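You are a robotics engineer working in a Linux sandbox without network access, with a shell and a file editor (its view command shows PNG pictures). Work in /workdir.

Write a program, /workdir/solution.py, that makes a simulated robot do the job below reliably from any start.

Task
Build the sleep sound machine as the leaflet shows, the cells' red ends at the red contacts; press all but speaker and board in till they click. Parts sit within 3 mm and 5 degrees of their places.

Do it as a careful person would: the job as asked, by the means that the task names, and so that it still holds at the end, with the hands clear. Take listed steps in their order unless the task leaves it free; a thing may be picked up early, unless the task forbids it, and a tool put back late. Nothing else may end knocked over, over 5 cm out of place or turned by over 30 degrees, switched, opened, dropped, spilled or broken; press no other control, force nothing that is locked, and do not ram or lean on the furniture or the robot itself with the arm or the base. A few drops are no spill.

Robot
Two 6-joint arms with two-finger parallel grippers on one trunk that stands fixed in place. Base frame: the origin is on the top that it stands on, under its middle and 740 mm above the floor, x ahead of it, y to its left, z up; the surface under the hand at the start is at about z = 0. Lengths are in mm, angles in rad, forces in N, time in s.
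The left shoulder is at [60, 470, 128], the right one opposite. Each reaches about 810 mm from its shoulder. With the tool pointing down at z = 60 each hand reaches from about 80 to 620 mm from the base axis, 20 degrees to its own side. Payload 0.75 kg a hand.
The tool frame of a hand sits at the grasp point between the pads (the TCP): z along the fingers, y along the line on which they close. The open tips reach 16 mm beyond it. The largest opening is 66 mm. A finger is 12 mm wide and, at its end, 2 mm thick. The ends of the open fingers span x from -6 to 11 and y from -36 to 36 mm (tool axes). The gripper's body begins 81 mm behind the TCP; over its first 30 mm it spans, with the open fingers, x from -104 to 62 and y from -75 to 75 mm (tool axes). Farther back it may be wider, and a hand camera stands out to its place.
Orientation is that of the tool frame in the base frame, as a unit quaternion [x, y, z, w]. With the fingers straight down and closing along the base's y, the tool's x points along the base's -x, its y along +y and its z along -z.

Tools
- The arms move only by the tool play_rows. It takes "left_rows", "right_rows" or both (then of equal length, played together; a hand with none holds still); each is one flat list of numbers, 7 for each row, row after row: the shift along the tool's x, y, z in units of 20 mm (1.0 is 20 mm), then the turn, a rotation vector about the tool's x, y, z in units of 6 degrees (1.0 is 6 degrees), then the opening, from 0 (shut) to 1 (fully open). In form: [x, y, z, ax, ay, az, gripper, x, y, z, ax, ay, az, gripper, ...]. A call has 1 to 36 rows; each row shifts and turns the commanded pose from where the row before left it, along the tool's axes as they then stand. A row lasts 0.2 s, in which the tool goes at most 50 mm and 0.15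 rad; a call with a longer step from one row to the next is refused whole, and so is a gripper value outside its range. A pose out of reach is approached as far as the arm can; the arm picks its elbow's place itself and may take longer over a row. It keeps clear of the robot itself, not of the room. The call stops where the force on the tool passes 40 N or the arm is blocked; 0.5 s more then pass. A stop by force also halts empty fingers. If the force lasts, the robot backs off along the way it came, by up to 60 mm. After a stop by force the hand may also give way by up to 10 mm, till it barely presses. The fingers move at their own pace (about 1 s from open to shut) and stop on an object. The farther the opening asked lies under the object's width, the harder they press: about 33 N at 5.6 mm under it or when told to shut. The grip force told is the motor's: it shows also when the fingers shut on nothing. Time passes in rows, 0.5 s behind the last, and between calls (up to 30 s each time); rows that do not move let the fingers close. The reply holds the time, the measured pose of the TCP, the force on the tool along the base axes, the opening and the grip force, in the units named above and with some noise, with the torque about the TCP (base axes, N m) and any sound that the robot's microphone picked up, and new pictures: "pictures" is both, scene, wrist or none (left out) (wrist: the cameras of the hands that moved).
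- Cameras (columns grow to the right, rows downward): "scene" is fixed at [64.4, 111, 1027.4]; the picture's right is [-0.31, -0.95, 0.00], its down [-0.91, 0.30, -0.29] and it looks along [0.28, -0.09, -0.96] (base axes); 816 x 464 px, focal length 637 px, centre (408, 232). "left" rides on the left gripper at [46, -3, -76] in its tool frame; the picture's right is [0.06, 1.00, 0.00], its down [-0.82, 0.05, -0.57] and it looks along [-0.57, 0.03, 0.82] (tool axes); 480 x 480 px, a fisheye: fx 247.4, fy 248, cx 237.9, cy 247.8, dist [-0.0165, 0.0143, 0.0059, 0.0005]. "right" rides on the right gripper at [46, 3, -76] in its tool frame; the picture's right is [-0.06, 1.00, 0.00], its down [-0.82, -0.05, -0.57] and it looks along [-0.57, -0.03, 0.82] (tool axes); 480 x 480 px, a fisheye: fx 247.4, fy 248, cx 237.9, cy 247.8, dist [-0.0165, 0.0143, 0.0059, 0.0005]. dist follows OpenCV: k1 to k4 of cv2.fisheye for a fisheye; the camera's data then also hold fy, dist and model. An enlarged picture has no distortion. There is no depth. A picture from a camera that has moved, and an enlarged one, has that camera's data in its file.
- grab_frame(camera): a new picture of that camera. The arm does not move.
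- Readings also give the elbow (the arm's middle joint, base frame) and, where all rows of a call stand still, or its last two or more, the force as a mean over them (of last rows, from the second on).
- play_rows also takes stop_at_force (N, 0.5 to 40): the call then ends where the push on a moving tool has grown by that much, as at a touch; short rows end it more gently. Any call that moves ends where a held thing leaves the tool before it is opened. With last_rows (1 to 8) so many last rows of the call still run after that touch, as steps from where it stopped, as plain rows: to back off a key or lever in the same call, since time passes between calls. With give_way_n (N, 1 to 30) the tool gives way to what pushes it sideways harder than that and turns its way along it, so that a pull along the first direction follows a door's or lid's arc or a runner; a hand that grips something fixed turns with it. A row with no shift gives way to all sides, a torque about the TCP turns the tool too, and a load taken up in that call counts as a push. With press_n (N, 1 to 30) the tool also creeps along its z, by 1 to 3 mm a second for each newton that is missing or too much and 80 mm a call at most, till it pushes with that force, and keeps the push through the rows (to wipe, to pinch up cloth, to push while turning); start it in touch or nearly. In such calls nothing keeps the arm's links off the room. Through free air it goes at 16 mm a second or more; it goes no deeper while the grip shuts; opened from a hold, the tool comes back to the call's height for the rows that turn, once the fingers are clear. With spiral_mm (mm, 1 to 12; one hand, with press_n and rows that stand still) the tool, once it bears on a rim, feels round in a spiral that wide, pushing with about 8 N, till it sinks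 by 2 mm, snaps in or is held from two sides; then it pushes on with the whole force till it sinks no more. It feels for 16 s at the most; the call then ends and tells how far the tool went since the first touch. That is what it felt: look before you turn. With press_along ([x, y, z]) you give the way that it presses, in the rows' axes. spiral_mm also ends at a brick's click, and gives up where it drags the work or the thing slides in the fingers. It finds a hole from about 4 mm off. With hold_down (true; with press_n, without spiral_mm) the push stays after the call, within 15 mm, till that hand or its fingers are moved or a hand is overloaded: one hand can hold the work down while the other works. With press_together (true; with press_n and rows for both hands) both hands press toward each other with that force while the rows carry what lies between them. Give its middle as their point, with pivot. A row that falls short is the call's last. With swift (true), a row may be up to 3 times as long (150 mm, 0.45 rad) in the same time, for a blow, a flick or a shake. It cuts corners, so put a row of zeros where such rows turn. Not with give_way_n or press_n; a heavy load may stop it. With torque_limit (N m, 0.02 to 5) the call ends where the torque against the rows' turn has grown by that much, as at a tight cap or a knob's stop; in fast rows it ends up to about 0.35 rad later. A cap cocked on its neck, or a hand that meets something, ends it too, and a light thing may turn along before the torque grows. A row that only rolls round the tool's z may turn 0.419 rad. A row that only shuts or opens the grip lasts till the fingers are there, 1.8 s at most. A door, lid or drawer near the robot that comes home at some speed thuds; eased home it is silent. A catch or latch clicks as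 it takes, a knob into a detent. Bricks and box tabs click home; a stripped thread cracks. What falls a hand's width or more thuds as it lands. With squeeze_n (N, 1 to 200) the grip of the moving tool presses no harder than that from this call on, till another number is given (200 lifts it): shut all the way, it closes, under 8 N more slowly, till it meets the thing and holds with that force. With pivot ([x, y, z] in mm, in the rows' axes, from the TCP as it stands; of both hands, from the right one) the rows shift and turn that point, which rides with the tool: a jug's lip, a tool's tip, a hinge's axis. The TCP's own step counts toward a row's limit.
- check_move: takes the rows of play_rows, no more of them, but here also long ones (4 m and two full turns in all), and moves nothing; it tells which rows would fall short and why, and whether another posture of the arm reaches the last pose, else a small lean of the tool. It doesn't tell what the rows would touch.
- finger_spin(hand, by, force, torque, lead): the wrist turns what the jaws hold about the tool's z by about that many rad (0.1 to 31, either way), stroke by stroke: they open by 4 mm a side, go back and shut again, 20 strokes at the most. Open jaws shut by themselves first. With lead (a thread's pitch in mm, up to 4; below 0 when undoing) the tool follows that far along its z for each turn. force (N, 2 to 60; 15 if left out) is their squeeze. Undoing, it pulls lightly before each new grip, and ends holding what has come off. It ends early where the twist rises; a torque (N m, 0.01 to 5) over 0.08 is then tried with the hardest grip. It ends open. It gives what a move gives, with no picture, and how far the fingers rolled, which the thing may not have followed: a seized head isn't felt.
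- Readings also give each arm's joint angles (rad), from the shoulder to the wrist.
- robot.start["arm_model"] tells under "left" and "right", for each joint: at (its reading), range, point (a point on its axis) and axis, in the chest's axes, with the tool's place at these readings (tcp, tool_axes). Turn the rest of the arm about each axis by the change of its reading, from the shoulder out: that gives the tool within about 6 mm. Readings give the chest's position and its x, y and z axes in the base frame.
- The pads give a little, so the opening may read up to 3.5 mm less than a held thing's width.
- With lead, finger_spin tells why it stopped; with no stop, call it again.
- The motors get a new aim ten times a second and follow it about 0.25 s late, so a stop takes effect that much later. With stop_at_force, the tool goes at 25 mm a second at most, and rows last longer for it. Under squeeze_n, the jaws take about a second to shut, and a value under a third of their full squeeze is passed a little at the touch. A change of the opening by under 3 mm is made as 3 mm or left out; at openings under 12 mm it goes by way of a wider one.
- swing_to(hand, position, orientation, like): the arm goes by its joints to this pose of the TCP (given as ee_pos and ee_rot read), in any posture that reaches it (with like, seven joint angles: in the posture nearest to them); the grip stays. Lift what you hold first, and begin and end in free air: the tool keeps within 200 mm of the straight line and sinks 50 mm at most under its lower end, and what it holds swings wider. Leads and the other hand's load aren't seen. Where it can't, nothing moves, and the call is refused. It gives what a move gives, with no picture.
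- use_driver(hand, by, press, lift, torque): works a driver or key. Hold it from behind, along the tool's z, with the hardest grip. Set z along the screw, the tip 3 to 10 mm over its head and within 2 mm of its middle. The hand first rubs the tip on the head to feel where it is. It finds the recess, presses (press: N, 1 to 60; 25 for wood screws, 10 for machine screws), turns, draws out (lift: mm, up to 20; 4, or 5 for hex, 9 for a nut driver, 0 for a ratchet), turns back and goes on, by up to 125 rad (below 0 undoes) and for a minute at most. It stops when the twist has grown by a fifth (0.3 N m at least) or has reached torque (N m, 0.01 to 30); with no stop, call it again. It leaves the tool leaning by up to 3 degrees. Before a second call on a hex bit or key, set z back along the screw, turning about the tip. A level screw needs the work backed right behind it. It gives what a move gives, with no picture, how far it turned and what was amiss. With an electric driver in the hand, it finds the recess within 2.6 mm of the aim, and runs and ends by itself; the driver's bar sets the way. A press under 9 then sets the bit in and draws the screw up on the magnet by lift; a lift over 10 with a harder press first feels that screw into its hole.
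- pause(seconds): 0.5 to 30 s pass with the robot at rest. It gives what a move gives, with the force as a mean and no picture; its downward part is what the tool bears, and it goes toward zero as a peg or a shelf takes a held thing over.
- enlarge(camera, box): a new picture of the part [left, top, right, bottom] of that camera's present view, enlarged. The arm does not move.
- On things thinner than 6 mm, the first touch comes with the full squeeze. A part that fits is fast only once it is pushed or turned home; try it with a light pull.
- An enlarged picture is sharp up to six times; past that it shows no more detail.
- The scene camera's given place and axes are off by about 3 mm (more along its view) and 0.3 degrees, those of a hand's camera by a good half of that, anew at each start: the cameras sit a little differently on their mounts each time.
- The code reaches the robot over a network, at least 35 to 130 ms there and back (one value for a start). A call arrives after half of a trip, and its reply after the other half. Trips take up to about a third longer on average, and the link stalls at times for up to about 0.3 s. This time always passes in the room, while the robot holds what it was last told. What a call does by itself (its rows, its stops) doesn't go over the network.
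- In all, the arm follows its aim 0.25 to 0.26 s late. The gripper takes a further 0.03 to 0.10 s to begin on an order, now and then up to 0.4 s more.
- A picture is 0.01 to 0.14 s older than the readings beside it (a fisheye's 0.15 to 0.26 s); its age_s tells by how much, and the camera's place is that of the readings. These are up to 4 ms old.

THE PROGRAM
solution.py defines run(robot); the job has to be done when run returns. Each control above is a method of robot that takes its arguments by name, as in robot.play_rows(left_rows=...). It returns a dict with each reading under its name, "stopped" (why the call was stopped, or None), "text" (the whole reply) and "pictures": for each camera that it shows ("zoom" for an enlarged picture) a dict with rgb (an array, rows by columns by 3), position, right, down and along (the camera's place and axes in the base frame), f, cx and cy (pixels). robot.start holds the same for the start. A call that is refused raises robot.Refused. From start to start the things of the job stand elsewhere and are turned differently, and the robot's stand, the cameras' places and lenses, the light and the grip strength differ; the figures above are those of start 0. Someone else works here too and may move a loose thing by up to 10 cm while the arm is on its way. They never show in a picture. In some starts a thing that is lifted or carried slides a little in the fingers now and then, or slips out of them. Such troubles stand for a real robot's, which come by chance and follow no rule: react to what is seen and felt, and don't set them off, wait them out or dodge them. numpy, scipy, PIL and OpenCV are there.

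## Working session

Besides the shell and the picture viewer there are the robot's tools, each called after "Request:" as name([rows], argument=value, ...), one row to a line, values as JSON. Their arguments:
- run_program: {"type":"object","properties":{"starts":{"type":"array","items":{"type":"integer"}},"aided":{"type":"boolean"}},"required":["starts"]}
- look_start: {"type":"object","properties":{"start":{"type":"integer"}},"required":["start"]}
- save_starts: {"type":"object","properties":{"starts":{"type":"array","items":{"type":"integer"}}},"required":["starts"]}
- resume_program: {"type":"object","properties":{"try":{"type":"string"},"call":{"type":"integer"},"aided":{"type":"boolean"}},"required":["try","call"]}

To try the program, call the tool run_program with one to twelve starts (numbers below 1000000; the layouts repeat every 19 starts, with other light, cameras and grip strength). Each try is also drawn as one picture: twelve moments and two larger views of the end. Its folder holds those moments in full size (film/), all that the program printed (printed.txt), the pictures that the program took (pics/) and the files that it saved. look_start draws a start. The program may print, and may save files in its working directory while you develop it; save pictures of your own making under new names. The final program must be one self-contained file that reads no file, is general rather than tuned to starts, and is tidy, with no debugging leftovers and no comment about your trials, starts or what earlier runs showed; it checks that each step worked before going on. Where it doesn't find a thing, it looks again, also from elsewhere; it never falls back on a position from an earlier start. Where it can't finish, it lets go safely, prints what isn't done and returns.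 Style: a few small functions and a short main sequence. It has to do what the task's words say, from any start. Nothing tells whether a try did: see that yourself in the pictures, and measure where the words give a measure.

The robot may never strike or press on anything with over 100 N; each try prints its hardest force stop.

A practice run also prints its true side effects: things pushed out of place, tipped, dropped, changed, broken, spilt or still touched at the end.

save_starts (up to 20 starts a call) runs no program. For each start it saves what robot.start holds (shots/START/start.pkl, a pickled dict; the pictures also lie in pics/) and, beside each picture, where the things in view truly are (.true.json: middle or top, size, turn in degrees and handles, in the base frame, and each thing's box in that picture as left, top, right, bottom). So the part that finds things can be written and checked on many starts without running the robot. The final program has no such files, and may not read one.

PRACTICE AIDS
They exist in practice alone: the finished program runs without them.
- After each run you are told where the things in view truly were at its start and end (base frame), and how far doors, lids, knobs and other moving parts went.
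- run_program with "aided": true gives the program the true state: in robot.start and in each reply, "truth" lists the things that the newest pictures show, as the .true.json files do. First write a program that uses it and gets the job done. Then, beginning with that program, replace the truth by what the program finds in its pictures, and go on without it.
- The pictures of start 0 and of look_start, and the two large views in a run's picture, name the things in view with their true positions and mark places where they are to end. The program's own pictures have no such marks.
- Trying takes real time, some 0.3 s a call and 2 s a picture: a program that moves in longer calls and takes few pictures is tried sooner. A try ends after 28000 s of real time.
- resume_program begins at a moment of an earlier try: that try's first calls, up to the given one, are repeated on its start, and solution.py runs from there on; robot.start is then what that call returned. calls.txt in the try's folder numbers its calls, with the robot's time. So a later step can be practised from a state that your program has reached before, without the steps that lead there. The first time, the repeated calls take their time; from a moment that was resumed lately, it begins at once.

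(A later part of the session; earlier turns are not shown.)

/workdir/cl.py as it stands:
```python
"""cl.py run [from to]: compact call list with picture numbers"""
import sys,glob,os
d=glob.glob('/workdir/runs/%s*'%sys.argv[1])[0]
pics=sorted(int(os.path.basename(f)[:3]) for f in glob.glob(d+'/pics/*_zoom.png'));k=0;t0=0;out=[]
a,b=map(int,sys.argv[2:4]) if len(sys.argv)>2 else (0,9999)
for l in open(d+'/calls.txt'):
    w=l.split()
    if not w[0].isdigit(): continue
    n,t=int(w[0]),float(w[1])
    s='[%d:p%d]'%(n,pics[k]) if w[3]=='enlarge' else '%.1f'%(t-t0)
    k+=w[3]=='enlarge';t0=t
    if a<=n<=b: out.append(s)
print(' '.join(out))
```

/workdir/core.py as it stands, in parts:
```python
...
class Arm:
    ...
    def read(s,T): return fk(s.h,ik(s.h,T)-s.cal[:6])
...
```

View /workdir/pics/v.png

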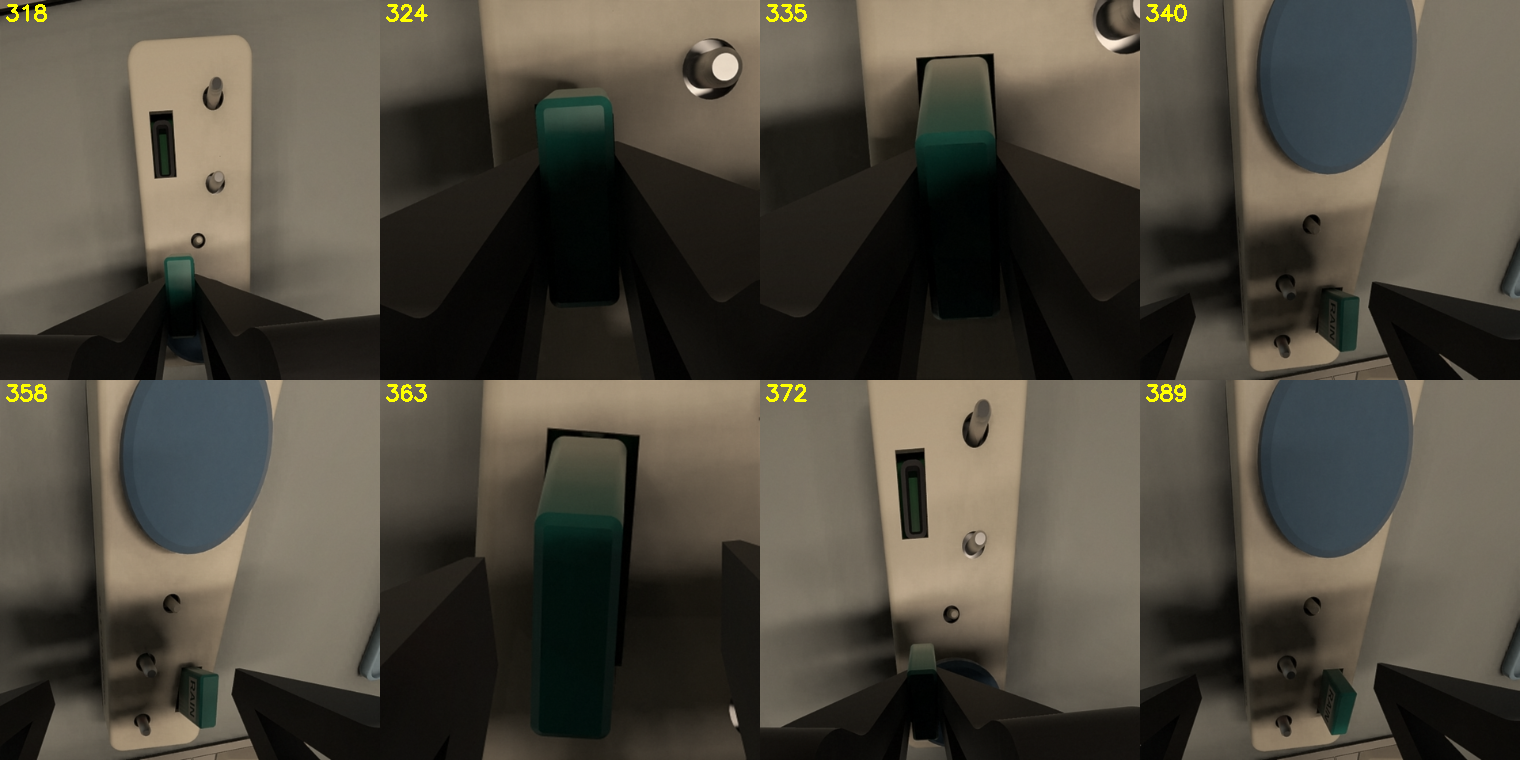

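```bash
cd /workdir; for f in runs/041_start53 runs/028_start5 runs/028_start2 runs/028_start1 runs/022_start0; do echo == $f; awk '/^===== 5/{p=1} /^===== 6/{p=0} p' $f/log.txt | grep -E "push|heard|SEATED|TRUTH" | cut -c1-170; done; echo == usual; awk '/^===== 5/{p=1} /^===== 6/{p=0} p' runs/041_start68/log.txt | grep -E "push|heard|SEATED|TRUTH" | cut -c1-170
```

```text
== runs/041_start53
  push 0 [-0.02  0.17  2.59  0.2  -0.12  0.09] F [0.5 0.5 4.5] 45.1
  push 4 [-0.02  0.17  2.49  0.2  -0.12  0.09] F [ 0.3 -2.9  5.1] 44.8
  push 8 [-0.12  0.18  2.39  0.2  -0.12  0.09] F [ 0.7  5.1 13.2] 45.1
  push 12 [-0.12  0.18  2.09  0.2  -0.12  0.09] F [ 0.9  1.6 11.6] 45.1
  push 16 [-0.22  0.19  1.99  0.2  -0.12  0.09] F [-1.3 -3.8 14.2] 45.1
  push 20 [-0.22  0.19  1.89  0.2  -0.12  0.09] F [ 1.1  4.5 22.3] 45.1
  push 24 [-0.24  0.03  1.78  0.32 -0.12 -0.02] F [ 0.6  3.2 22.3] 45.1
  push 28 [-0.24  0.03  1.68  0.32 -0.12 -0.02] F [ 3.2  9.1 27.8] 45.1
  push 32 [-0.25 -0.07  1.58  0.32 -0.12 -0.01] F [ 2.8  9.7 31.4] 45.1
  push 1 [-0.28 -0.3   2.4  -0.03  0.    0.08] F [-2.5 -9.4  3. ] 45.1
SEATED grille [ 0.01 -0.25  1.31 -0.23 -0.24 -0.  ] 0.80
TRUTH [('chassis', [244.0, 53.0, 17.0], 4.0, 0, [0.0, 34.0]), (' grille', [194.0, 49.0, 50.0], 36.0, 0, [43.0, 58.0])]
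  push 8 [0.67 0.59 0.37] F [0.2 1.  9.7] 0.0
  push 12 [0.57 0.39 0.27] F [ 1.   4.6 14.9] 0.0
  push 16 [0.56 0.29 0.15] F [ 2.   8.4 19.2] 0.0
  push 20 [0.56 0.19 0.15] F [ 0.8  2.7 20. ] 0.0
  push 24 [0.46 0.09 0.06] F [ 1.2  7.4 23.7] 0.0
   [293] heard: snap
  push 28 [ 0.65  0.31 -0.84] F [ 2.6  8.3 27. ] 0.0
  push 1 [ 0.67 -0.01 -0.51] F [-2.7 -8.1  0.6] 0.0
SEATED grille [-0.03 -0.12  0.73 -0.13 -0.05 -0.  ] 0.85
TRUTH [('chassis', [244.0, 52.0, 17.0], 5.0, 0, [0.0, 34.0]), (' grille', [194.0, 48.0, 49.0], 37.0, 0, [41.0, 57.0])]
== runs/028_start5
  push 0 [ 0.    1.07  1.96 -0.17  0.07  0.01] F [-0.1  0.1  8.3] 45.2
  push 4 [-0.01  0.94  1.78  0.04 -0.02 -0.01] F [0.7 1.6 9.1] 45.2
  push 8 [-0.08  0.79  1.8   0.19  0.04 -0.02] F [-0.8 -0.8 10. ] 45.2
  push 12 [-0.03  0.37  1.71  0.08  0.32  0.26] F [-0.9 -3.6 12.8] 45.2
  push 16 [-0.02  0.04  1.6   0.04  0.22  0.25] F [-0.5 -3.  15.5] 45.2
  push 20 [-0.02  0.04  1.6   0.04  0.22  0.25] F [ 2.1  8.  21.8] 45.2
  push 24 [-0.03 -0.07  1.56 -0.22  0.2   0.26] F [-2.5 -6.  19.9] 45.2
  push 1 [ 0.03  0.87  1.96 -0.15  0.04  0.42] F [1.5 2.7 6.1] 45.2
SEATED grille [ 0.13 -0.37  2.01  0.33  0.07 -0.  ] 0.83
TRUTH [('chassis', [240.0, 80.0, 17.0], -13.0, 0, [0.0, 34.0]), (' grille', [191.0, 91.0, 50.0], 132.0, 0, [43.0, 58.0])]
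  push 4 [-0.74  0.44  2.15] F [-0.7  0.3  9. ] 0.0
  push 8 [-0.75  0.24  2.13] F [-2.1 -7.6  9.8] 0.0
  push 12 [-0.85  0.04  2.04] F [-0.2 -5.2 13.5] 0.0
  push 16 [-0.74 -0.56  2.05] F [ 0.   2.1 17.2] 0.0
  push 20 [-0.84 -0.66  1.94] F [-1.8 -6.6 17.8] 0.0
   [332] heard: snap
  push 24 [-1.15 -0.56  1.04] F [ 1.9 13.2 25.9] 0.0
  push 1 [-1.05 -0.16  1.13] F [-0.5  1.   7.9] 0.0
SEATED grille [ 0.03 -0.2   0.8   0.08  0.06 -0.  ] 0.84
TRUTH [('chassis', [240.0, 80.0, 17.0], -13.0, 0, [0.0, 34.0]), (' grille', [191.0, 91.0, 49.0], 133.0, 0, [41.0, 57.0])]
== runs/028_start2
  push 0 [-1.01  0.05  2.38  0.11  0.01 -0.16] F [2.4 2.6 8.5] 45.1
  push 4 [-0.99 -0.05  2.26  0.14  0.23 -0.04] F [-0.4 -3.1  7.3] 45.1
  push 8 [-0.99 -0.05  2.26  0.14  0.23 -0.04] F [ 1.  -0.3 10.7] 45.1
  push 12 [-0.2  -0.18  1.95  0.14  0.23 -0.03] F [-1.3 -2.  11.5] 45.1
  push 16 [ 0.04 -0.24  1.87  0.01  0.14 -0.03] F [ 3.2  6.5 19.3] 45.1
  push 20 [ 0.09 -0.24  1.86  0.03  0.25 -0.14] F [ 4.2 10.9 24. ] 45.1
  push 24 [ 0.14 -0.24  1.64  0.04  0.36 -0.14] F [ 2.4  6.4 24. ] 45.1
  push 1 [-0.55  0.08  2.07  0.01  0.13 -0.04] F [2.2 3.1 9.1] 45.1
SEATED grille [ 0.09 -0.02  0.07 -0.09 -0.78 -0.  ] 1.14
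TRUTH [('chassis', [258.0, -22.0, 17.0], -88.0, 0, [0.0, 34.0]), (' grille', [256.0, 28.0, 50.0], -163.0, 0, [43.0, 58.0])]
  push 4 [-0.03  0.71 -0.1 ] F [2.1 7.1 8.3] 0.0
  push 8 [-0.03  0.62 -0.3 ] F [ 1.4  1.2 12.1] 0.0
  push 12 [-0.13  0.42 -0.3 ] F [-0.8 -0.2 12.9] 0.0
  push 16 [-0.32  0.22 -0.38] F [ 0.3  1.3 17.2] 0.0
  push 20 [-0.33  0.22 -0.49] F [ 1.5  1.5 20.6] 0.0
  push 24 [-0.42  0.32 -0.38] F [ 2.7  4.1 24.3] 0.0
   [260] head pan, tilt: [0.237, 1.058] | heard: snap
  push 28 [-0.13  0.52 -1.51] F [ 4.1  9.  27.6] 0.0
  push 1 [-0.33  0.32 -1.19] F [-3.2 -7.4  3.2] 0.0
SEATED grille [-0.07 -0.   -0.05 -0.19 -0.11 -0.  ] 1.13
TRUTH [('chassis', [257.0, -22.0, 17.0], -88.0, 0, [0.0, 34.0]), (' grille', [256.0, 28.0, 49.0], -163.0, 0, [41.0, 57.0])]
== runs/028_start1
  push 0 [-0.24 -1.53  2.77 -0.68  0.14 -0.08] F [0.9 2.  4.5] 44.9
  push 4 [-0.11 -1.04  2.68 -0.53  0.07 -0.08] F [0.6 0.4 5.3] 44.9
  push 8 [ 0.01 -0.95  2.59 -0.38  0.01 -0.08] F [-1.5 -2.6  5.7] 44.9
  push 12 [-0.08 -0.97  2.39 -0.38  0.01 -0.08] F [ 3.9  8.6 16. ] 44.9
  push 16 [-0.01 -0.85  2.39 -0.38  0.01 -0.08] F [ 4.5 10.1 17.5] 44.9
  push 20 [ 0.12 -0.55  2.3  -0.19 -0.16 -0.08] F [-0.1 -1.5 16.4] 44.9
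  push 24 [ 0.07 -0.52  2.2  -0.34 -0.1  -0.08] F [ 4.   9.9 24.1] 44.9
  push 1 [-0.07 -0.45  2.7  -0.13 -0.01 -0.08] F [-3.4 -7.2  1.7] 44.9
SEATED grille [ 0.34  0.17  0.54  0.3  -0.88 -0.  ] 0.82
TRUTH [('chassis', [231.0, 24.0, 17.0], 167.0, 0, [0.0, 34.0]), (' grille', [280.0, 13.0, 50.0], -130.0, 0, [43.0, 58.0])]
  push 4 [0.6  0.88 0.24] F [-0.6  1.1  7.2] 0.0
  push 8 [0.6  0.78 0.14] F [ 2.2  5.4 12.3] 0.0
  push 12 [0.39 0.48 0.14] F [ 3.9  8.  16.9] 0.0
  push 16 [0.29 0.28 0.04] F [ 1.1  1.9 17.6] 0.0
  push 20 [ 0.4   0.18 -0.06] F [ 1.4  3.6 19.9] 0.0
   [258] heard: snap
  push 24 [ 0.69  0.68 -0.77] F [ 4.8 12.9 25.7] 0.0
  push 1 [ 0.69  0.67 -0.65] F [-1.1 -1.7  4.4] 0.0
SEATED grille [ 0.25  0.02  0.34  0.06 -0.52 -0.  ] 0.78
TRUTH [('chassis', [231.0, 24.0, 17.0], 167.0, 0, [0.0, 34.0]), (' grille', [280.0, 13.0, 49.0], -130.0, 0, [41.0, 57.0])]
== runs/022_start0
  push 0 [ 1.26  1.11  6.75  0.44 -0.35  0.07] F [2.4 5.2 7.2] 45.3
  push 0 [ 2.2   1.5   7.47  0.55 -0.58  0.07] F [0.5 2.4 3.3] 45.3
  push 0 [-0.43 -0.95  4.51 -0.02  0.01  0.07] F [0.5 1.  6.6] 45.3
  push 0 [ 1.5   1.08  6.86  0.55 -0.46 -0.04] F [1.  3.2 7.3] 45.3
  push 0 [-0.74 -0.9   2.11  0.1   0.    0.07] F [2.9 6.3 2.4] 45.3
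  push 4 [-0.87 -0.96  2.01  0.1   0.    0.07] F [3.5 6.6 4.4] 45.3
  push 8 [-1.34 -1.44  1.81  0.1   0.    0.07] F [-1.3 -0.6  5.4] 45.3
  push 12 [-1.47 -1.5   1.81  0.1   0.    0.07] F [-1.2 -1.9  7.1] 45.3
  push 16 [-1.44 -1.4   1.71  0.1   0.    0.07] F [-0.7 -0.7 11.3] 45.3
  push 20 [-1.42 -1.5   1.61  0.1  -0.11  0.07] F [ 3.7  7.3 16.8] 45.3
  push 24 [-1.55 -1.55  1.51  0.1  -0.11  0.18] F [-0.7 -3.  16. ] 45.3
  push 1 [-1.64 -1.56  2.1   0.1   0.12  0.18] F [ 0.3 -0.1  0.7] 45.3
SEATED grille [-0.51 -0.41  2.34 -1.11 -0.04 -0.  ] 0.85
TRUTH [('chassis', [356.0, 27.0, 17.0], 19.0, 0, [0.0, 34.0]), (' grille', [309.0, 11.0, 50.0], 73.0, 0, [43.0, 58.0])]
  push 4 [ 0.4  -0.16  2.26] F [-2.2 -4.9  2.2] 0.0
  push 8 [ 0.3  -0.26  2.06] F [-2.9 -6.2  6.6] 0.0
  push 12 [ 0.2  -0.26  1.96] F [ 6.2 10.2 14.6] 0.0
  push 16 [ 0.2  -0.26  1.86] F [-1.7 -4.4 13.8] 0.0
   [223] heard: snap
  push 20 [0.2  0.04 1.06] F [ 1.9  3.  16.4] 0.0
  push 1 [-0.3  -0.86  1.06] F [-3.5 -9.2  0. ] 0.0
SEATED grille [-0.07 -0.09  0.86 -0.64 -0.39 -0.  ] 0.83
TRUTH [('chassis', [356.0, 27.0, 17.0], 19.0, 0, [0.0, 34.0]), (' grille', [309.0, 10.0, 49.0], 73.0, 0, [41.0, 57.0])]
== usual
  push 0 [ 0.41 -0.18  2.03  0.37 -0.15  0.06] F [0.7 1.  2.8] 45.4
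  push 4 [ 0.37 -0.32  1.13  0.26 -0.17 -0.1 ] F [1.4 2.6 5.5] 45.4
  push 8 [ 0.12 -0.41  0.95  0.09  0.15 -0.19] F [-1.4 -4.   9.3] 45.4
  push 12 [ 0.16 -0.42  0.84  0.11  0.04 -0.04] F [ 1.1  2.9 15. ] 45.4
  push 16 [ 0.07 -0.38  0.84  0.11  0.04 -0.04] F [ 3.   5.  20.2] 45.4
  push 20 [ 0.02 -0.38  0.75  0.33  0.07 -0.2 ] F [ 2.1  5.1 22.5] 45.4
  push 24 [-0.01 -0.48  0.75  0.33  0.07 -0.2 ] F [ 2.5  5.3 24.8] 45.4
   [250] heard: snap
  push 28 [ 0.12 -0.27 -0.55  0.46 -0.03  0.04] F [ 5.3 12.  27.9] 45.4
  push 1 [-0.05 -0.41 -0.45  0.22  0.05  0.21] F [-1.9 -5.2  4.2] 45.4
SEATED grille [-0.15 -0.13  0.8  -0.86  0.2   0.  ] 0.78
TRUTH [('chassis', [289.0, -12.0, 17.0], 22.0, 0, [0.0, 34.0]), (' grille', [243.0, -31.0, 49.0], -93.0, 0, [41.0, 57.0])]
```

```bash
cd /workdir; cat > probe.py <<'E'
def run(robot):
    print('\n'.join(l for l in robot.start['text'].split('\n') if not l.startswith(('left', 'chest', 'right_j', 'right_el', 'right joints', 'right_wr', 'right_ee_rot'))))
    r = robot.grab_frame(camera='scene')
    print([(t['name'][-9:], t['centre'], t['yaw'], t['tilt'], t['foot_top_z']) for t in r.get('truth', []) if any(k in t['name'] for k in ('chassis', 'board', 'grille', 'machine cover'))])
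E
cp probe.py solution.py; python3 cl.py 058_start4011 236 390
```

```text
5.2 1.5 [238:p281] 2.7 [240:p283] 4.1 [242:p286] [243:p287] 4.0 3.6 3.6 [247:p291] 4.9 0.9 1.0 1.0 1.0 1.0 2.1 1.4 3.4 4.4 1.0 [259:p304] 3.7 [261:p306] 2.3 [263:p308] 3.0 3.1 5.6 1.0 [268:p313] 2.7 [270:p315] 3.7 [272:p317] [273:p318] 3.0 3.3 3.4 [277:p323] 5.2 0.8 0.9 1.0 0.9 1.4 1.4 3.4 2.4 1.1 [288:p334] 4.0 [290:p336] 2.6 [292:p338] 3.0 3.4 4.8 1.1 [297:p344] 2.5 [299:p346] 4.0 [301:p348] [302:p349] 3.1 3.6 3.6 [306:p353] 4.9 1.0 1.0 0.9 1.0 1.0 2.1 1.8 3.4 3.2 1.4 [318:p366] 4.0 [320:p368] 2.4 [322:p370] 3.0 3.2 4.9 1.0 [327:p375] 2.6 [329:p377] 4.0 [331:p379] [332:p380] 3.9 3.4 3.4 [336:p385] 5.2 0.7 1.0 1.0 0.9 1.6 1.8 3.4 4.4 1.2 [347:p396] 3.6 [349:p398] 2.8 [351:p400] 3.1 [353:p402] 2.7 [355:p405] 3.0 3.3 4.7 1.0 [360:p410] 2.7 [362:p412] 4.9 [364:p414] [365:p415] 3.5 3.4 3.4 [369:p419] 5.1 0.7 1.0 0.9 1.0 1.0 1.7 1.8 3.4 2.4 1.2 [381:p432] 4.8
```

Request:
resume_program(try="058_start4011", call=253, aided=true)

```text
start 4011: the program ran to its end; ended at 574 s after 1 calls; force stops 0; side effects: hush cover is still touched; hush grille is still touched; picture: runs/063_start4011/film.png
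truly, at the start (base frame, mm): sound machine chassis middle [258.0, -24.0, 17.0], turned -89.0 degrees; small speaker middle [189.0, 190.0, 19.0], turned -88.0 degrees; circuit board middle [158.0, 345.0, 25.0], turned 170.0 degrees; lithium cell middle [163.0, 293.0, 11.0], turned -88.0 degrees; lithium cell middle [208.0, 296.0, 11.0], turned 92.0 degrees; sound machine cover middle [278.0, -265.0, 25.0], turned -90.0 degrees; speaker grille middle [175.0, -210.0, 12.0], turned -90.0 degrees; sound cartridge middle [212.0, -325.0, 23.0], turned -90.0 degrees; power button middle [205.0, -270.0, 11.0], turned -90.0 degrees; control knob middle [155.0, -265.0, 12.0], turned -90.0 degrees; control knob middle [70.0, -295.0, 8.0], turned 86.0 degrees; leaflet middle [501.0, -41.0, 133.0], turned -90.0 degrees; cell tray middle [235.0, 244.0, 7.0], turned -88.0 degrees; cover tray middle [220.0, -265.0, 6.0], turned -90.0 degrees
truly, at the end (base frame, mm): sound machine chassis middle [257.0, -22.0, 17.0], turned -88.0 degrees; small speaker middle [255.0, 27.0, 25.0], turned -88.0 degrees; circuit board middle [258.0, -51.0, 41.0], turned -88.0 degrees; lithium cell middle [271.0, -50.0, 17.0], turned -89.0 degrees; lithium cell middle [245.0, -51.0, 17.0], turned -89.0 degrees; sound machine cover middle [257.0, -23.0, 27.0], turned -88.0 degrees; speaker grille middle [255.0, 27.0, 50.0], turned -44.0 degrees; sound cartridge middle [212.0, -325.0, 23.0], turned -90.0 degrees; power button middle [205.0, -270.0, 11.0], turned -90.0 degrees; control knob middle [155.0, -265.0, 12.0], turned -90.0 degrees; control knob middle [70.0, -295.0, 8.0], turned 86.0 degrees; cell tray middle [235.0, 244.0, 7.0], turned -88.0 degrees; leaflet middle [501.0, -41.0, 133.0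], turned -90.0 degrees; cover tray middle [220.0, -265.0, 6.0], turned -90.0 degrees
time: 573.5
right_ee_pos: [250.5, 34.0, 61.4]
right_ft_force: [4.4, 12.2, 20.4]
right_gripper_width: 45.3
right_grip_force: 32.9
heard: snap
[('e chassis', [257.0, -22.0, 17.0], -88.0, 0, [0.0, 34.0]), ('uit board', [258.0, -51.0, 41.0], -88.0, 0, [26.0, 55.0]), ('ine cover', [257.0, -23.0, 27.0], -88.0, 0, [6.0, 48.0]), ('er grille', [255.0, 27.0, 50.0], -44.0, 1, [42.0, 57.0])]
```

```bash
cd /workdir; cp cand_v5.py solution.py
```

```text
(no output)
```

```bash
cd /workdir; python3 - <<'E'
import glob,re,collections,ast
C=collections.defaultdict(collections.Counter)
for f in sorted(glob.glob('/workdir/runs/*/log.txt')):
    if int(f.split('/')[3][:3])<20: continue
    L=open(f).read().split('\n');snap=0;cov=None
    for i,l in enumerate(L):
        if l.startswith('====='): snap=0
        if 'heard' in l: snap+=l.count('snap')-l.count('pop')
        if l.startswith('SEATED') and L[i+1].startswith('TRUTH'):
            n=l.split()[1]
            if n in('cell','knob'): continue
            for t in ast.literal_eval(L[i+1][6:]):
                if t[0]!='chassis':
                    C[n][(snap,t[1][2],t[3],*t[4])]+=1
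                    if n=='cover': cov=t
                    if n=='grille' and cov and cov[4]!=[6,47]: print(f,cov,snap,t)
for k,v in C.items(): print(k,sorted(v.items()))
E
```

```text
/workdir/runs/022_start0/log.txt ('e cover', [357.0, 28.0, 27.0], 18.0, 0, [6.0, 48.0]) 0 (' grille', [309.0, 11.0, 50.0], 73.0, 0, [43.0, 58.0])
/workdir/runs/022_start0/log.txt ('e cover', [357.0, 28.0, 27.0], 18.0, 0, [6.0, 48.0]) 1 (' grille', [309.0, 10.0, 49.0], 73.0, 0, [41.0, 57.0])
/workdir/runs/028_start1/log.txt ('e cover', [231.0, 24.0, 27.0], 167.0, 0, [6.0, 48.0]) 0 (' grille', [280.0, 13.0, 50.0], -130.0, 0, [43.0, 58.0])
/workdir/runs/028_start1/log.txt ('e cover', [231.0, 24.0, 27.0], 167.0, 0, [6.0, 48.0]) 1 (' grille', [280.0, 13.0, 49.0], -130.0, 0, [41.0, 57.0])
/workdir/runs/028_start2/log.txt ('e cover', [258.0, -23.0, 27.0], -88.0, 0, [6.0, 48.0]) 0 (' grille', [256.0, 28.0, 50.0], -163.0, 0, [43.0, 58.0])
/workdir/runs/028_start2/log.txt ('e cover', [258.0, -23.0, 27.0], -88.0, 0, [6.0, 48.0]) 1 (' grille', [256.0, 28.0, 49.0], -163.0, 0, [41.0, 57.0])
/workdir/runs/028_start5/log.txt ('e cover', [240.0, 79.0, 27.0], -13.0, 0, [6.0, 48.0]) 0 (' grille', [191.0, 91.0, 50.0], 132.0, 0, [43.0, 58.0])
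/workdir/runs/028_start5/log.txt ('e cover', [240.0, 79.0, 27.0], -13.0, 0, [6.0, 48.0]) 1 (' grille', [191.0, 91.0, 49.0], 133.0, 0, [41.0, 57.0])
/workdir/runs/030_start4/log.txt ('e cover', [268.0, 24.0, 27.0], -57.0, 0, [6.0, 48.0]) 1 (' grille', [241.0, 65.0, 49.0], 122.0, 0, [41.0, 57.0])
/workdir/runs/030_start6/log.txt ('e cover', [243.0, 33.0, 27.0], 22.0, 0, [6.0, 48.0]) 1 (' grille', [198.0, 13.0, 49.0], -84.0, 0, [41.0, 57.0])
/workdir/runs/030_start7/log.txt ('e cover', [191.0, 56.0, 27.0], -142.0, 0, [6.0, 48.0]) 1 (' grille', [230.0, 85.0, 49.0], -82.0, 0, [41.0, 57.0])
/workdir/runs/030_start8/log.txt ('e cover', [280.0, -1.0, 27.0], 173.0, 0, [6.0, 48.0]) 1 (' grille', [330.0, -8.0, 49.0], 128.0, 0, [41.0, 57.0])
/workdir/runs/030_start9/log.txt ('e cover', [301.0, -51.0, 27.0], -149.0, 0, [6.0, 48.0]) 1 (' grille', [344.0, -26.0, 49.0], -53.0, 0, [41.0, 57.0])
/workdir/runs/033_start10/log.txt ('e cover', [350.0, 23.0, 27.0], 164.0, 0, [6.0, 48.0]) 1 (' grille', [399.0, 9.0, 49.0], 74.0, 0, [41.0, 57.0])
/workdir/runs/033_start11/log.txt ('e cover', [289.0, -10.0, 27.0], 22.0, 0, [6.0, 48.0]) 1 (' grille', [243.0, -30.0, 49.0], -93.0, 0, [41.0, 57.0])
/workdir/runs/033_start12/log.txt ('e cover', [358.0, -11.0, 27.0], -8.0, 0, [6.0, 48.0]) 1 (' grille', [308.0, -4.0, 49.0], -69.0, 0, [41.0, 57.0])
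/workdir/runs/033_start13/log.txt ('e cover', [271.0, 80.0, 27.0], 29.0, 0, [6.0, 48.0]) 1 (' grille', [228.0, 55.0, 49.0], -76.0, 0, [41.0, 57.0])
/workdir/runs/033_start15/log.txt ('e cover', [244.0, 53.0, 27.0], 4.0, 0, [6.0, 48.0]) 1 (' grille', [194.0, 49.0, 49.0], -176.0, 0, [41.0, 57.0])
/workdir/runs/033_start17/log.txt ('e cover', [274.0, 15.0, 27.0], -161.0, 0, [6.0, 48.0]) 1 (' grille', [321.0, 31.0, 49.0], 124.0, 0, [41.0, 57.0])
/workdir/runs/033_start18/log.txt ('e cover', [299.0, 9.0, 27.0], -44.0, 0, [6.0, 48.0]) 1 (' grille', [262.0, 43.0, 49.0], 77.0, 0, [41.0, 57.0])
/workdir/runs/035_start11/log.txt ('e cover', [290.0, -12.0, 27.0], 22.0, 0, [6.0, 48.0]) 1 (' grille', [244.0, -31.0, 49.0], -93.0, 0, [41.0, 57.0])
/workdir/runs/035_start16/log.txt ('e cover', [329.0, -21.0, 27.0], -25.0, 0, [6.0, 48.0]) 1 (' grille', [284.0, 0.0, 49.0], -69.0, 0, [41.0, 57.0])
/workdir/runs/035_start40/log.txt ('e cover', [258.0, -22.0, 27.0], -89.0, 0, [6.0, 48.0]) 1 (' grille', [256.0, 28.0, 49.0], -15.0, 0, [41.0, 57.0])
/workdir/runs/036_start5/log.txt ('e cover', [232.0, 76.0, 27.0], -15.0, 0, [6.0, 48.0]) 1 (' grille', [184.0, 89.0, 49.0], 135.0, 0, [41.0, 57.0])
/workdir/runs/037_start41/log.txt ('e cover', [287.0, 6.0, 27.0], -46.0, 0, [6.0, 48.0]) 1 (' grille', [251.0, 41.0, 49.0], 44.0, 0, [41.0, 57.0])
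/workdir/runs/037_start42/log.txt ('e cover', [269.0, 24.0, 27.0], -58.0, 0, [6.0, 48.0]) 1 (' grille', [242.0, 66.0, 49.0], 78.0, 0, [41.0, 57.0])
/workdir/runs/037_start43/log.txt ('e cover', [230.0, 78.0, 27.0], -14.0, 0, [6.0, 48.0]) 1 (' grille', [181.0, 90.0, 49.0], 133.0, 0, [41.0, 57.0])
/workdir/runs/037_start44/log.txt ('e cover', [245.0, 34.0, 27.0], 23.0, 0, [6.0, 48.0]) 1 (' grille', [199.0, 15.0, 49.0], -83.0, 0, [41.0, 57.0])
/workdir/runs/037_start46/log.txt ('e cover', [281.0, -2.0, 27.0], 173.0, 0, [6.0, 48.0]) 1 (' grille', [331.0, -8.0, 49.0], 136.0, 0, [41.0, 57.0])
/workdir/runs/037_start47/log.txt ('e cover', [300.0, -54.0, 27.0], -149.0, 0, [6.0, 48.0]) 1 (' grille', [343.0, -28.0, 49.0], -58.0, 0, [41.0, 57.0])
/workdir/runs/037_start48/log.txt ('e cover', [351.0, 24.0, 27.0], 165.0, 0, [6.0, 48.0]) 1 (' grille', [399.0, 11.0, 49.0], 60.0, 0, [41.0, 57.0])
/workdir/runs/037_start49/log.txt ('e cover', [290.0, -12.0, 27.0], 22.0, 0, [6.0, 48.0]) 1 (' grille', [244.0, -30.0, 49.0], -93.0, 0, [41.0, 57.0])
/workdir/runs/037_start50/log.txt ('e cover', [359.0, -12.0, 27.0], -8.0, 0, [6.0, 48.0]) 1 (' grille', [309.0, -5.0, 49.0], -68.0, 0, [41.0, 57.0])
/workdir/runs/037_start51/log.txt ('e cover', [271.0, 78.0, 27.0], 29.0, 0, [6.0, 48.0]) 1 (' grille', [227.0, 55.0, 49.0], 74.0, 0, [41.0, 57.0])
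/workdir/runs/038_start45/log.txt ('e cover', [278.0, 19.0, 27.0], -142.0, 0, [6.0, 48.0]) 1 (' grille', [318.0, 49.0, 49.0], 68.0, 0, [41.0, 57.0])
/workdir/runs/041_start3/log.txt ('e cover', [288.0, 7.0, 27.0], -46.0, 0, [6.0, 48.0]) 1 (' grille', [252.0, 41.0, 49.0], 45.0, 0, [41.0, 57.0])
/workdir/runs/041_start53/log.txt ('e cover', [244.0, 53.0, 27.0], 4.0, 0, [6.0, 48.0]) 0 (' grille', [194.0, 49.0, 50.0], 36.0, 0, [43.0, 58.0])
/workdir/runs/041_start53/log.txt ('e cover', [244.0, 53.0, 27.0], 4.0, 0, [6.0, 48.0]) 1 (' grille', [194.0, 48.0, 49.0], 37.0, 0, [41.0, 57.0])
/workdir/runs/041_start54/log.txt ('e cover', [329.0, -20.0, 27.0], -25.0, 0, [6.0, 48.0]) 1 (' grille', [284.0, 2.0, 49.0], -84.0, 0, [41.0, 57.0])
/workdir/runs/041_start55/log.txt ('e cover', [332.0, -30.0, 27.0], -166.0, 0, [6.0, 48.0]) 1 (' grille', [381.0, -17.0, 49.0], 44.0, 0, [41.0, 57.0])
/workdir/runs/041_start56/log.txt ('e cover', [298.0, 7.0, 27.0], -44.0, 0, [6.0, 48.0]) 1 (' grille', [263.0, 43.0, 49.0], 61.0, 0, [41.0, 57.0])
/workdir/runs/041_start57/log.txt ('e cover', [356.0, 28.0, 27.0], 18.0, 0, [6.0, 48.0]) 1 (' grille', [308.0, 12.0, 49.0], 73.0, 0, [41.0, 57.0])
/workdir/runs/041_start58/log.txt ('e cover', [230.0, 25.0, 27.0], 166.0, 0, [6.0, 48.0]) 1 (' grille', [279.0, 14.0, 49.0], 35.0, 0, [41.0, 57.0])
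/workdir/runs/041_start59/log.txt ('e cover', [258.0, -21.0, 27.0], -88.0, 0, [6.0, 48.0]) 1 (' grille', [256.0, 28.0, 49.0], 137.0, 0, [41.0, 57.0])
/workdir/runs/041_start60/log.txt ('e cover', [289.0, 5.0, 27.0], -47.0, 0, [6.0, 48.0]) 1 (' grille', [255.0, 42.0, 49.0], 131.0, 0, [41.0, 57.0])
/workdir/runs/041_start64/log.txt ('e cover', [279.0, 18.0, 27.0], -143.0, 0, [6.0, 48.0]) 1 (' grille', [319.0, 48.0, 49.0], 68.0, 0, [41.0, 57.0])
/workdir/runs/041_start71/log.txt ('e cover', [392.0, 0.0, 27.0], -94.0, 0, [6.0, 48.0]) 1 (' grille', [394.0, 48.0, 49.0], 50.0, 0, [41.0, 57.0])
speaker [((0, 25.0, 0, 10.0, 40.0), 45)]
board [((0, 41.0, 0, 27.0, 55.0), 44)]
cover [((1, 27.0, 0, 6.0, 47.0), 1), ((1, 27.0, 0, 6.0, 48.0), 42)]
grille [((0, 50.0, 0, 43.0, 58.0), 5), ((1, 49.0, 0, 41.0, 57.0), 43)]
cartridge [((1, 48.0, 0, 29.0, 66.0), 24), ((1, 48.0, 0, 29.0, 67.0), 1), ((1, 48.0, 1, 29.0, 66.0), 7), ((1, 48.0, 1, 29.0, 67.0), 3), ((1, 48.0, 2, 29.0, 66.0), 2), ((1, 48.0, 2, 29.0, 67.0), 2), ((1, 48.0, 3, 29.0, 66.0), 1), ((1, 48.0, 3, 29.0, 67.0), 2), ((1, 48.0, 4, 29.0, 67.0), 1), ((1, 48.0, 4, 29.0, 68.0), 1)]
button [((1, 50.0, 1, 44.0, 57.0), 4), ((1, 51.0, 0, 44.0, 57.0), 40)]
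```

```bash
cd /workdir; cat > probe.py <<'E'
def show(robot, r):
    print(' | '.join(l for l in r['text'].split('\n') if l.startswith(('right_ee', 'right_ft', 'heard', 'stopped', 'right_gripper_w'))))
    r = robot.grab_frame(camera='scene')
    print([(t['name'][-9:], t['centre'], t['tilt'], t['foot_top_z']) for t in r.get('truth', []) if any(k in t['name'] for k in ('grille', 'machine cover'))])
def run(robot):
    for k in range(4):
        show(robot, robot.play_rows(right_rows=[0,0,.1,0,0,0,0, 0,0,0,0,0,0,0]))
    for k in range(7):
        show(robot, robot.play_rows(right_rows=[0,0,-.25,0,0,0,0, 0,0,0,0,0,0,0]))
E
cp probe.py solution.py
```

```text
(no output)
```

Request:
resume_program(try="058_start4011", call=253, aided=true)

```text
start 4011: the program ran to its end; ended at 585 s after 22 calls; force stops 0; side effects: hush grille is still touched; picture: runs/064_start4011/film.png
truly, at the start (base frame, mm): sound machine chassis middle [258.0, -24.0, 17.0], turned -89.0 degrees; small speaker middle [189.0, 190.0, 19.0], turned -88.0 degrees; circuit board middle [158.0, 345.0, 25.0], turned 170.0 degrees; lithium cell middle [163.0, 293.0, 11.0], turned -88.0 degrees; lithium cell middle [208.0, 296.0, 11.0], turned 92.0 degrees; sound machine cover middle [278.0, -265.0, 25.0], turned -90.0 degrees; speaker grille middle [175.0, -210.0, 12.0], turned -90.0 degrees; sound cartridge middle [212.0, -325.0, 23.0], turned -90.0 degrees; power button middle [205.0, -270.0, 11.0], turned -90.0 degrees; control knob middle [155.0, -265.0, 12.0], turned -90.0 degrees; control knob middle [70.0, -295.0, 8.0], turned 86.0 degrees; leaflet middle [501.0, -41.0, 133.0], turned -90.0 degrees; cell tray middle [235.0, 244.0, 7.0], turned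 -88.0 degrees; cover tray middle [220.0, -265.0, 6.0], turned -90.0 degrees
truly, at the end (base frame, mm): sound machine chassis middle [254.0, -34.0, 18.0], turned -86.0 degrees; circuit board middle [257.0, -62.0, 42.0], turned -86.0 degrees; sound machine cover middle [254.0, -34.0, 28.0], turned -86.0 degrees; speaker grille middle [251.0, 16.0, 50.0], turned -43.0 degrees; sound cartridge middle [212.0, -325.0, 23.0], turned -90.0 degrees; power button middle [205.0, -270.0, 11.0], turned -90.0 degrees; control knob middle [155.0, -265.0, 12.0], turned -90.0 degrees; control knob middle [70.0, -295.0, 8.0], turned 86.0 degrees; cell tray middle [235.0, 244.0, 7.0], turned -88.0 degrees; leaflet middle [501.0, -41.0, 133.0], turned -90.0 degrees; cover tray middle [220.0, -265.0, 6.0], turned -90.0 degrees
os: [250.7, 34.6, 59.8] | right_ee_rot: [0.795, -0.606, -0.009, -0.011] | right_ft_force: [3.6, 8.2, 25.6] | right_gripper_width: 45.3
[('ine cover', [257.0, -23.0, 27.0], 0, [6.0, 48.0]), ('er grille', [255.0, 27.0, 49.0], 0, [41.0, 57.0])]
right_ee_pos: [250.8, 34.6, 59.7] | right_ee_rot: [0.795, -0.607, -0.009, -0.011] | right_ft_force: [2.7, 9.1, 28.5] | right_gripper_width: 45.3
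[('ine cover', [257.0, -23.0, 27.0], 0, [6.0, 48.0]), ('er grille', [255.0, 27.0, 49.0], 0, [41.0, 57.0])]
right_ee_pos: [250.8, 34.6, 59.6] | right_ee_rot: [0.795, -0.607, -0.009, -0.011] | right_ft_force: [2.4, 6.3, 30.3] | right_gripper_width: 45.3
[('ine cover', [257.0, -23.0, 27.0], 0, [6.0, 48.0]), ('er grille', [255.0, 27.0, 49.0], 0, [41.0, 56.0])]
right_ee_pos: [250.7, 34.5, 59.7] | right_ee_rot: [0.795, -0.607, -0.009, -0.011] | right_ft_force: [2.1, 6.2, 25.5] | right_gripper_width: 45.3
[('ine cover', [257.0, -23.0, 27.0], 0, [6.0, 48.0]), ('er grille', [255.0, 27.0, 49.0], 0, [41.0, 57.0])]
right_ee_pos: [250.6, 34.4, 59.8] | right_ee_rot: [0.795, -0.607, -0.009, -0.011] | right_ft_force: [-0.8, -0.8, 16.0] | right_gripper_width: 45.3
[('ine cover', [257.0, -23.0, 27.0], 0, [6.0, 48.0]), ('er grille', [255.0, 27.0, 49.0], 0, [41.0, 57.0])]
right_ee_pos: [250.6, 34.3, 59.7] | right_ee_rot: [0.795, -0.606, -0.007, -0.008] | right_ft_force: [0.1, 1.4, 13.0] | right_gripper_width: 45.3
[('ine cover', [257.0, -23.0, 27.0], 0, [6.0, 48.0]), ('er grille', [255.0, 27.0, 49.0], 0, [41.0, 57.0])]
right_ee_pos: [249.3, 31.1, 59.4] | right_ee_rot: [0.798, -0.602, -0.003, 0.0] | right_ft_force: [-0.5, 0.0, 7.9] | right_gripper_width: 45.3
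[('ine cover', [257.0, -26.0, 27.0], 0, [6.0, 48.0]), ('er grille', [254.0, 24.0, 49.0], 0, [41.0, 57.0])]
right_ee_pos: [248.3, 28.6, 59.7] | right_ee_rot: [0.8, -0.601, 0.0, 0.007] | right_ft_force: [-0.7, -5.0, 4.5] | right_gripper_width: 45.3
[('ine cover', [256.0, -29.0, 27.0], 1, [6.0, 48.0]), ('er grille', [253.0, 21.0, 49.0], 1, [41.0, 57.0])]
right_ee_pos: [247.6, 26.4, 60.0] | right_ee_rot: [0.8, -0.6, 0.002, 0.015] | right_ft_force: [-3.5, -8.2, 0.6] | right_gripper_width: 45.1
[('ine cover', [255.0, -31.0, 27.0], 1, [6.0, 49.0]), ('er grille', [252.0, 19.0, 50.0], 1, [41.0, 58.0])]
right_ee_pos: [246.7, 24.2, 60.2] | right_ee_rot: [0.799, -0.601, 0.004, 0.023] | right_ft_force: [-3.8, -11.6, -2.2] | right_gripper_width: 45.1
[('ine cover', [254.0, -34.0, 28.0], 2, [6.0, 49.0]), ('er grille', [251.0, 16.0, 50.0], 2, [41.0, 59.0])]
```

```bash
cd /workdir; cp cand_v5.py solution.py
```

```text
(no output)
```

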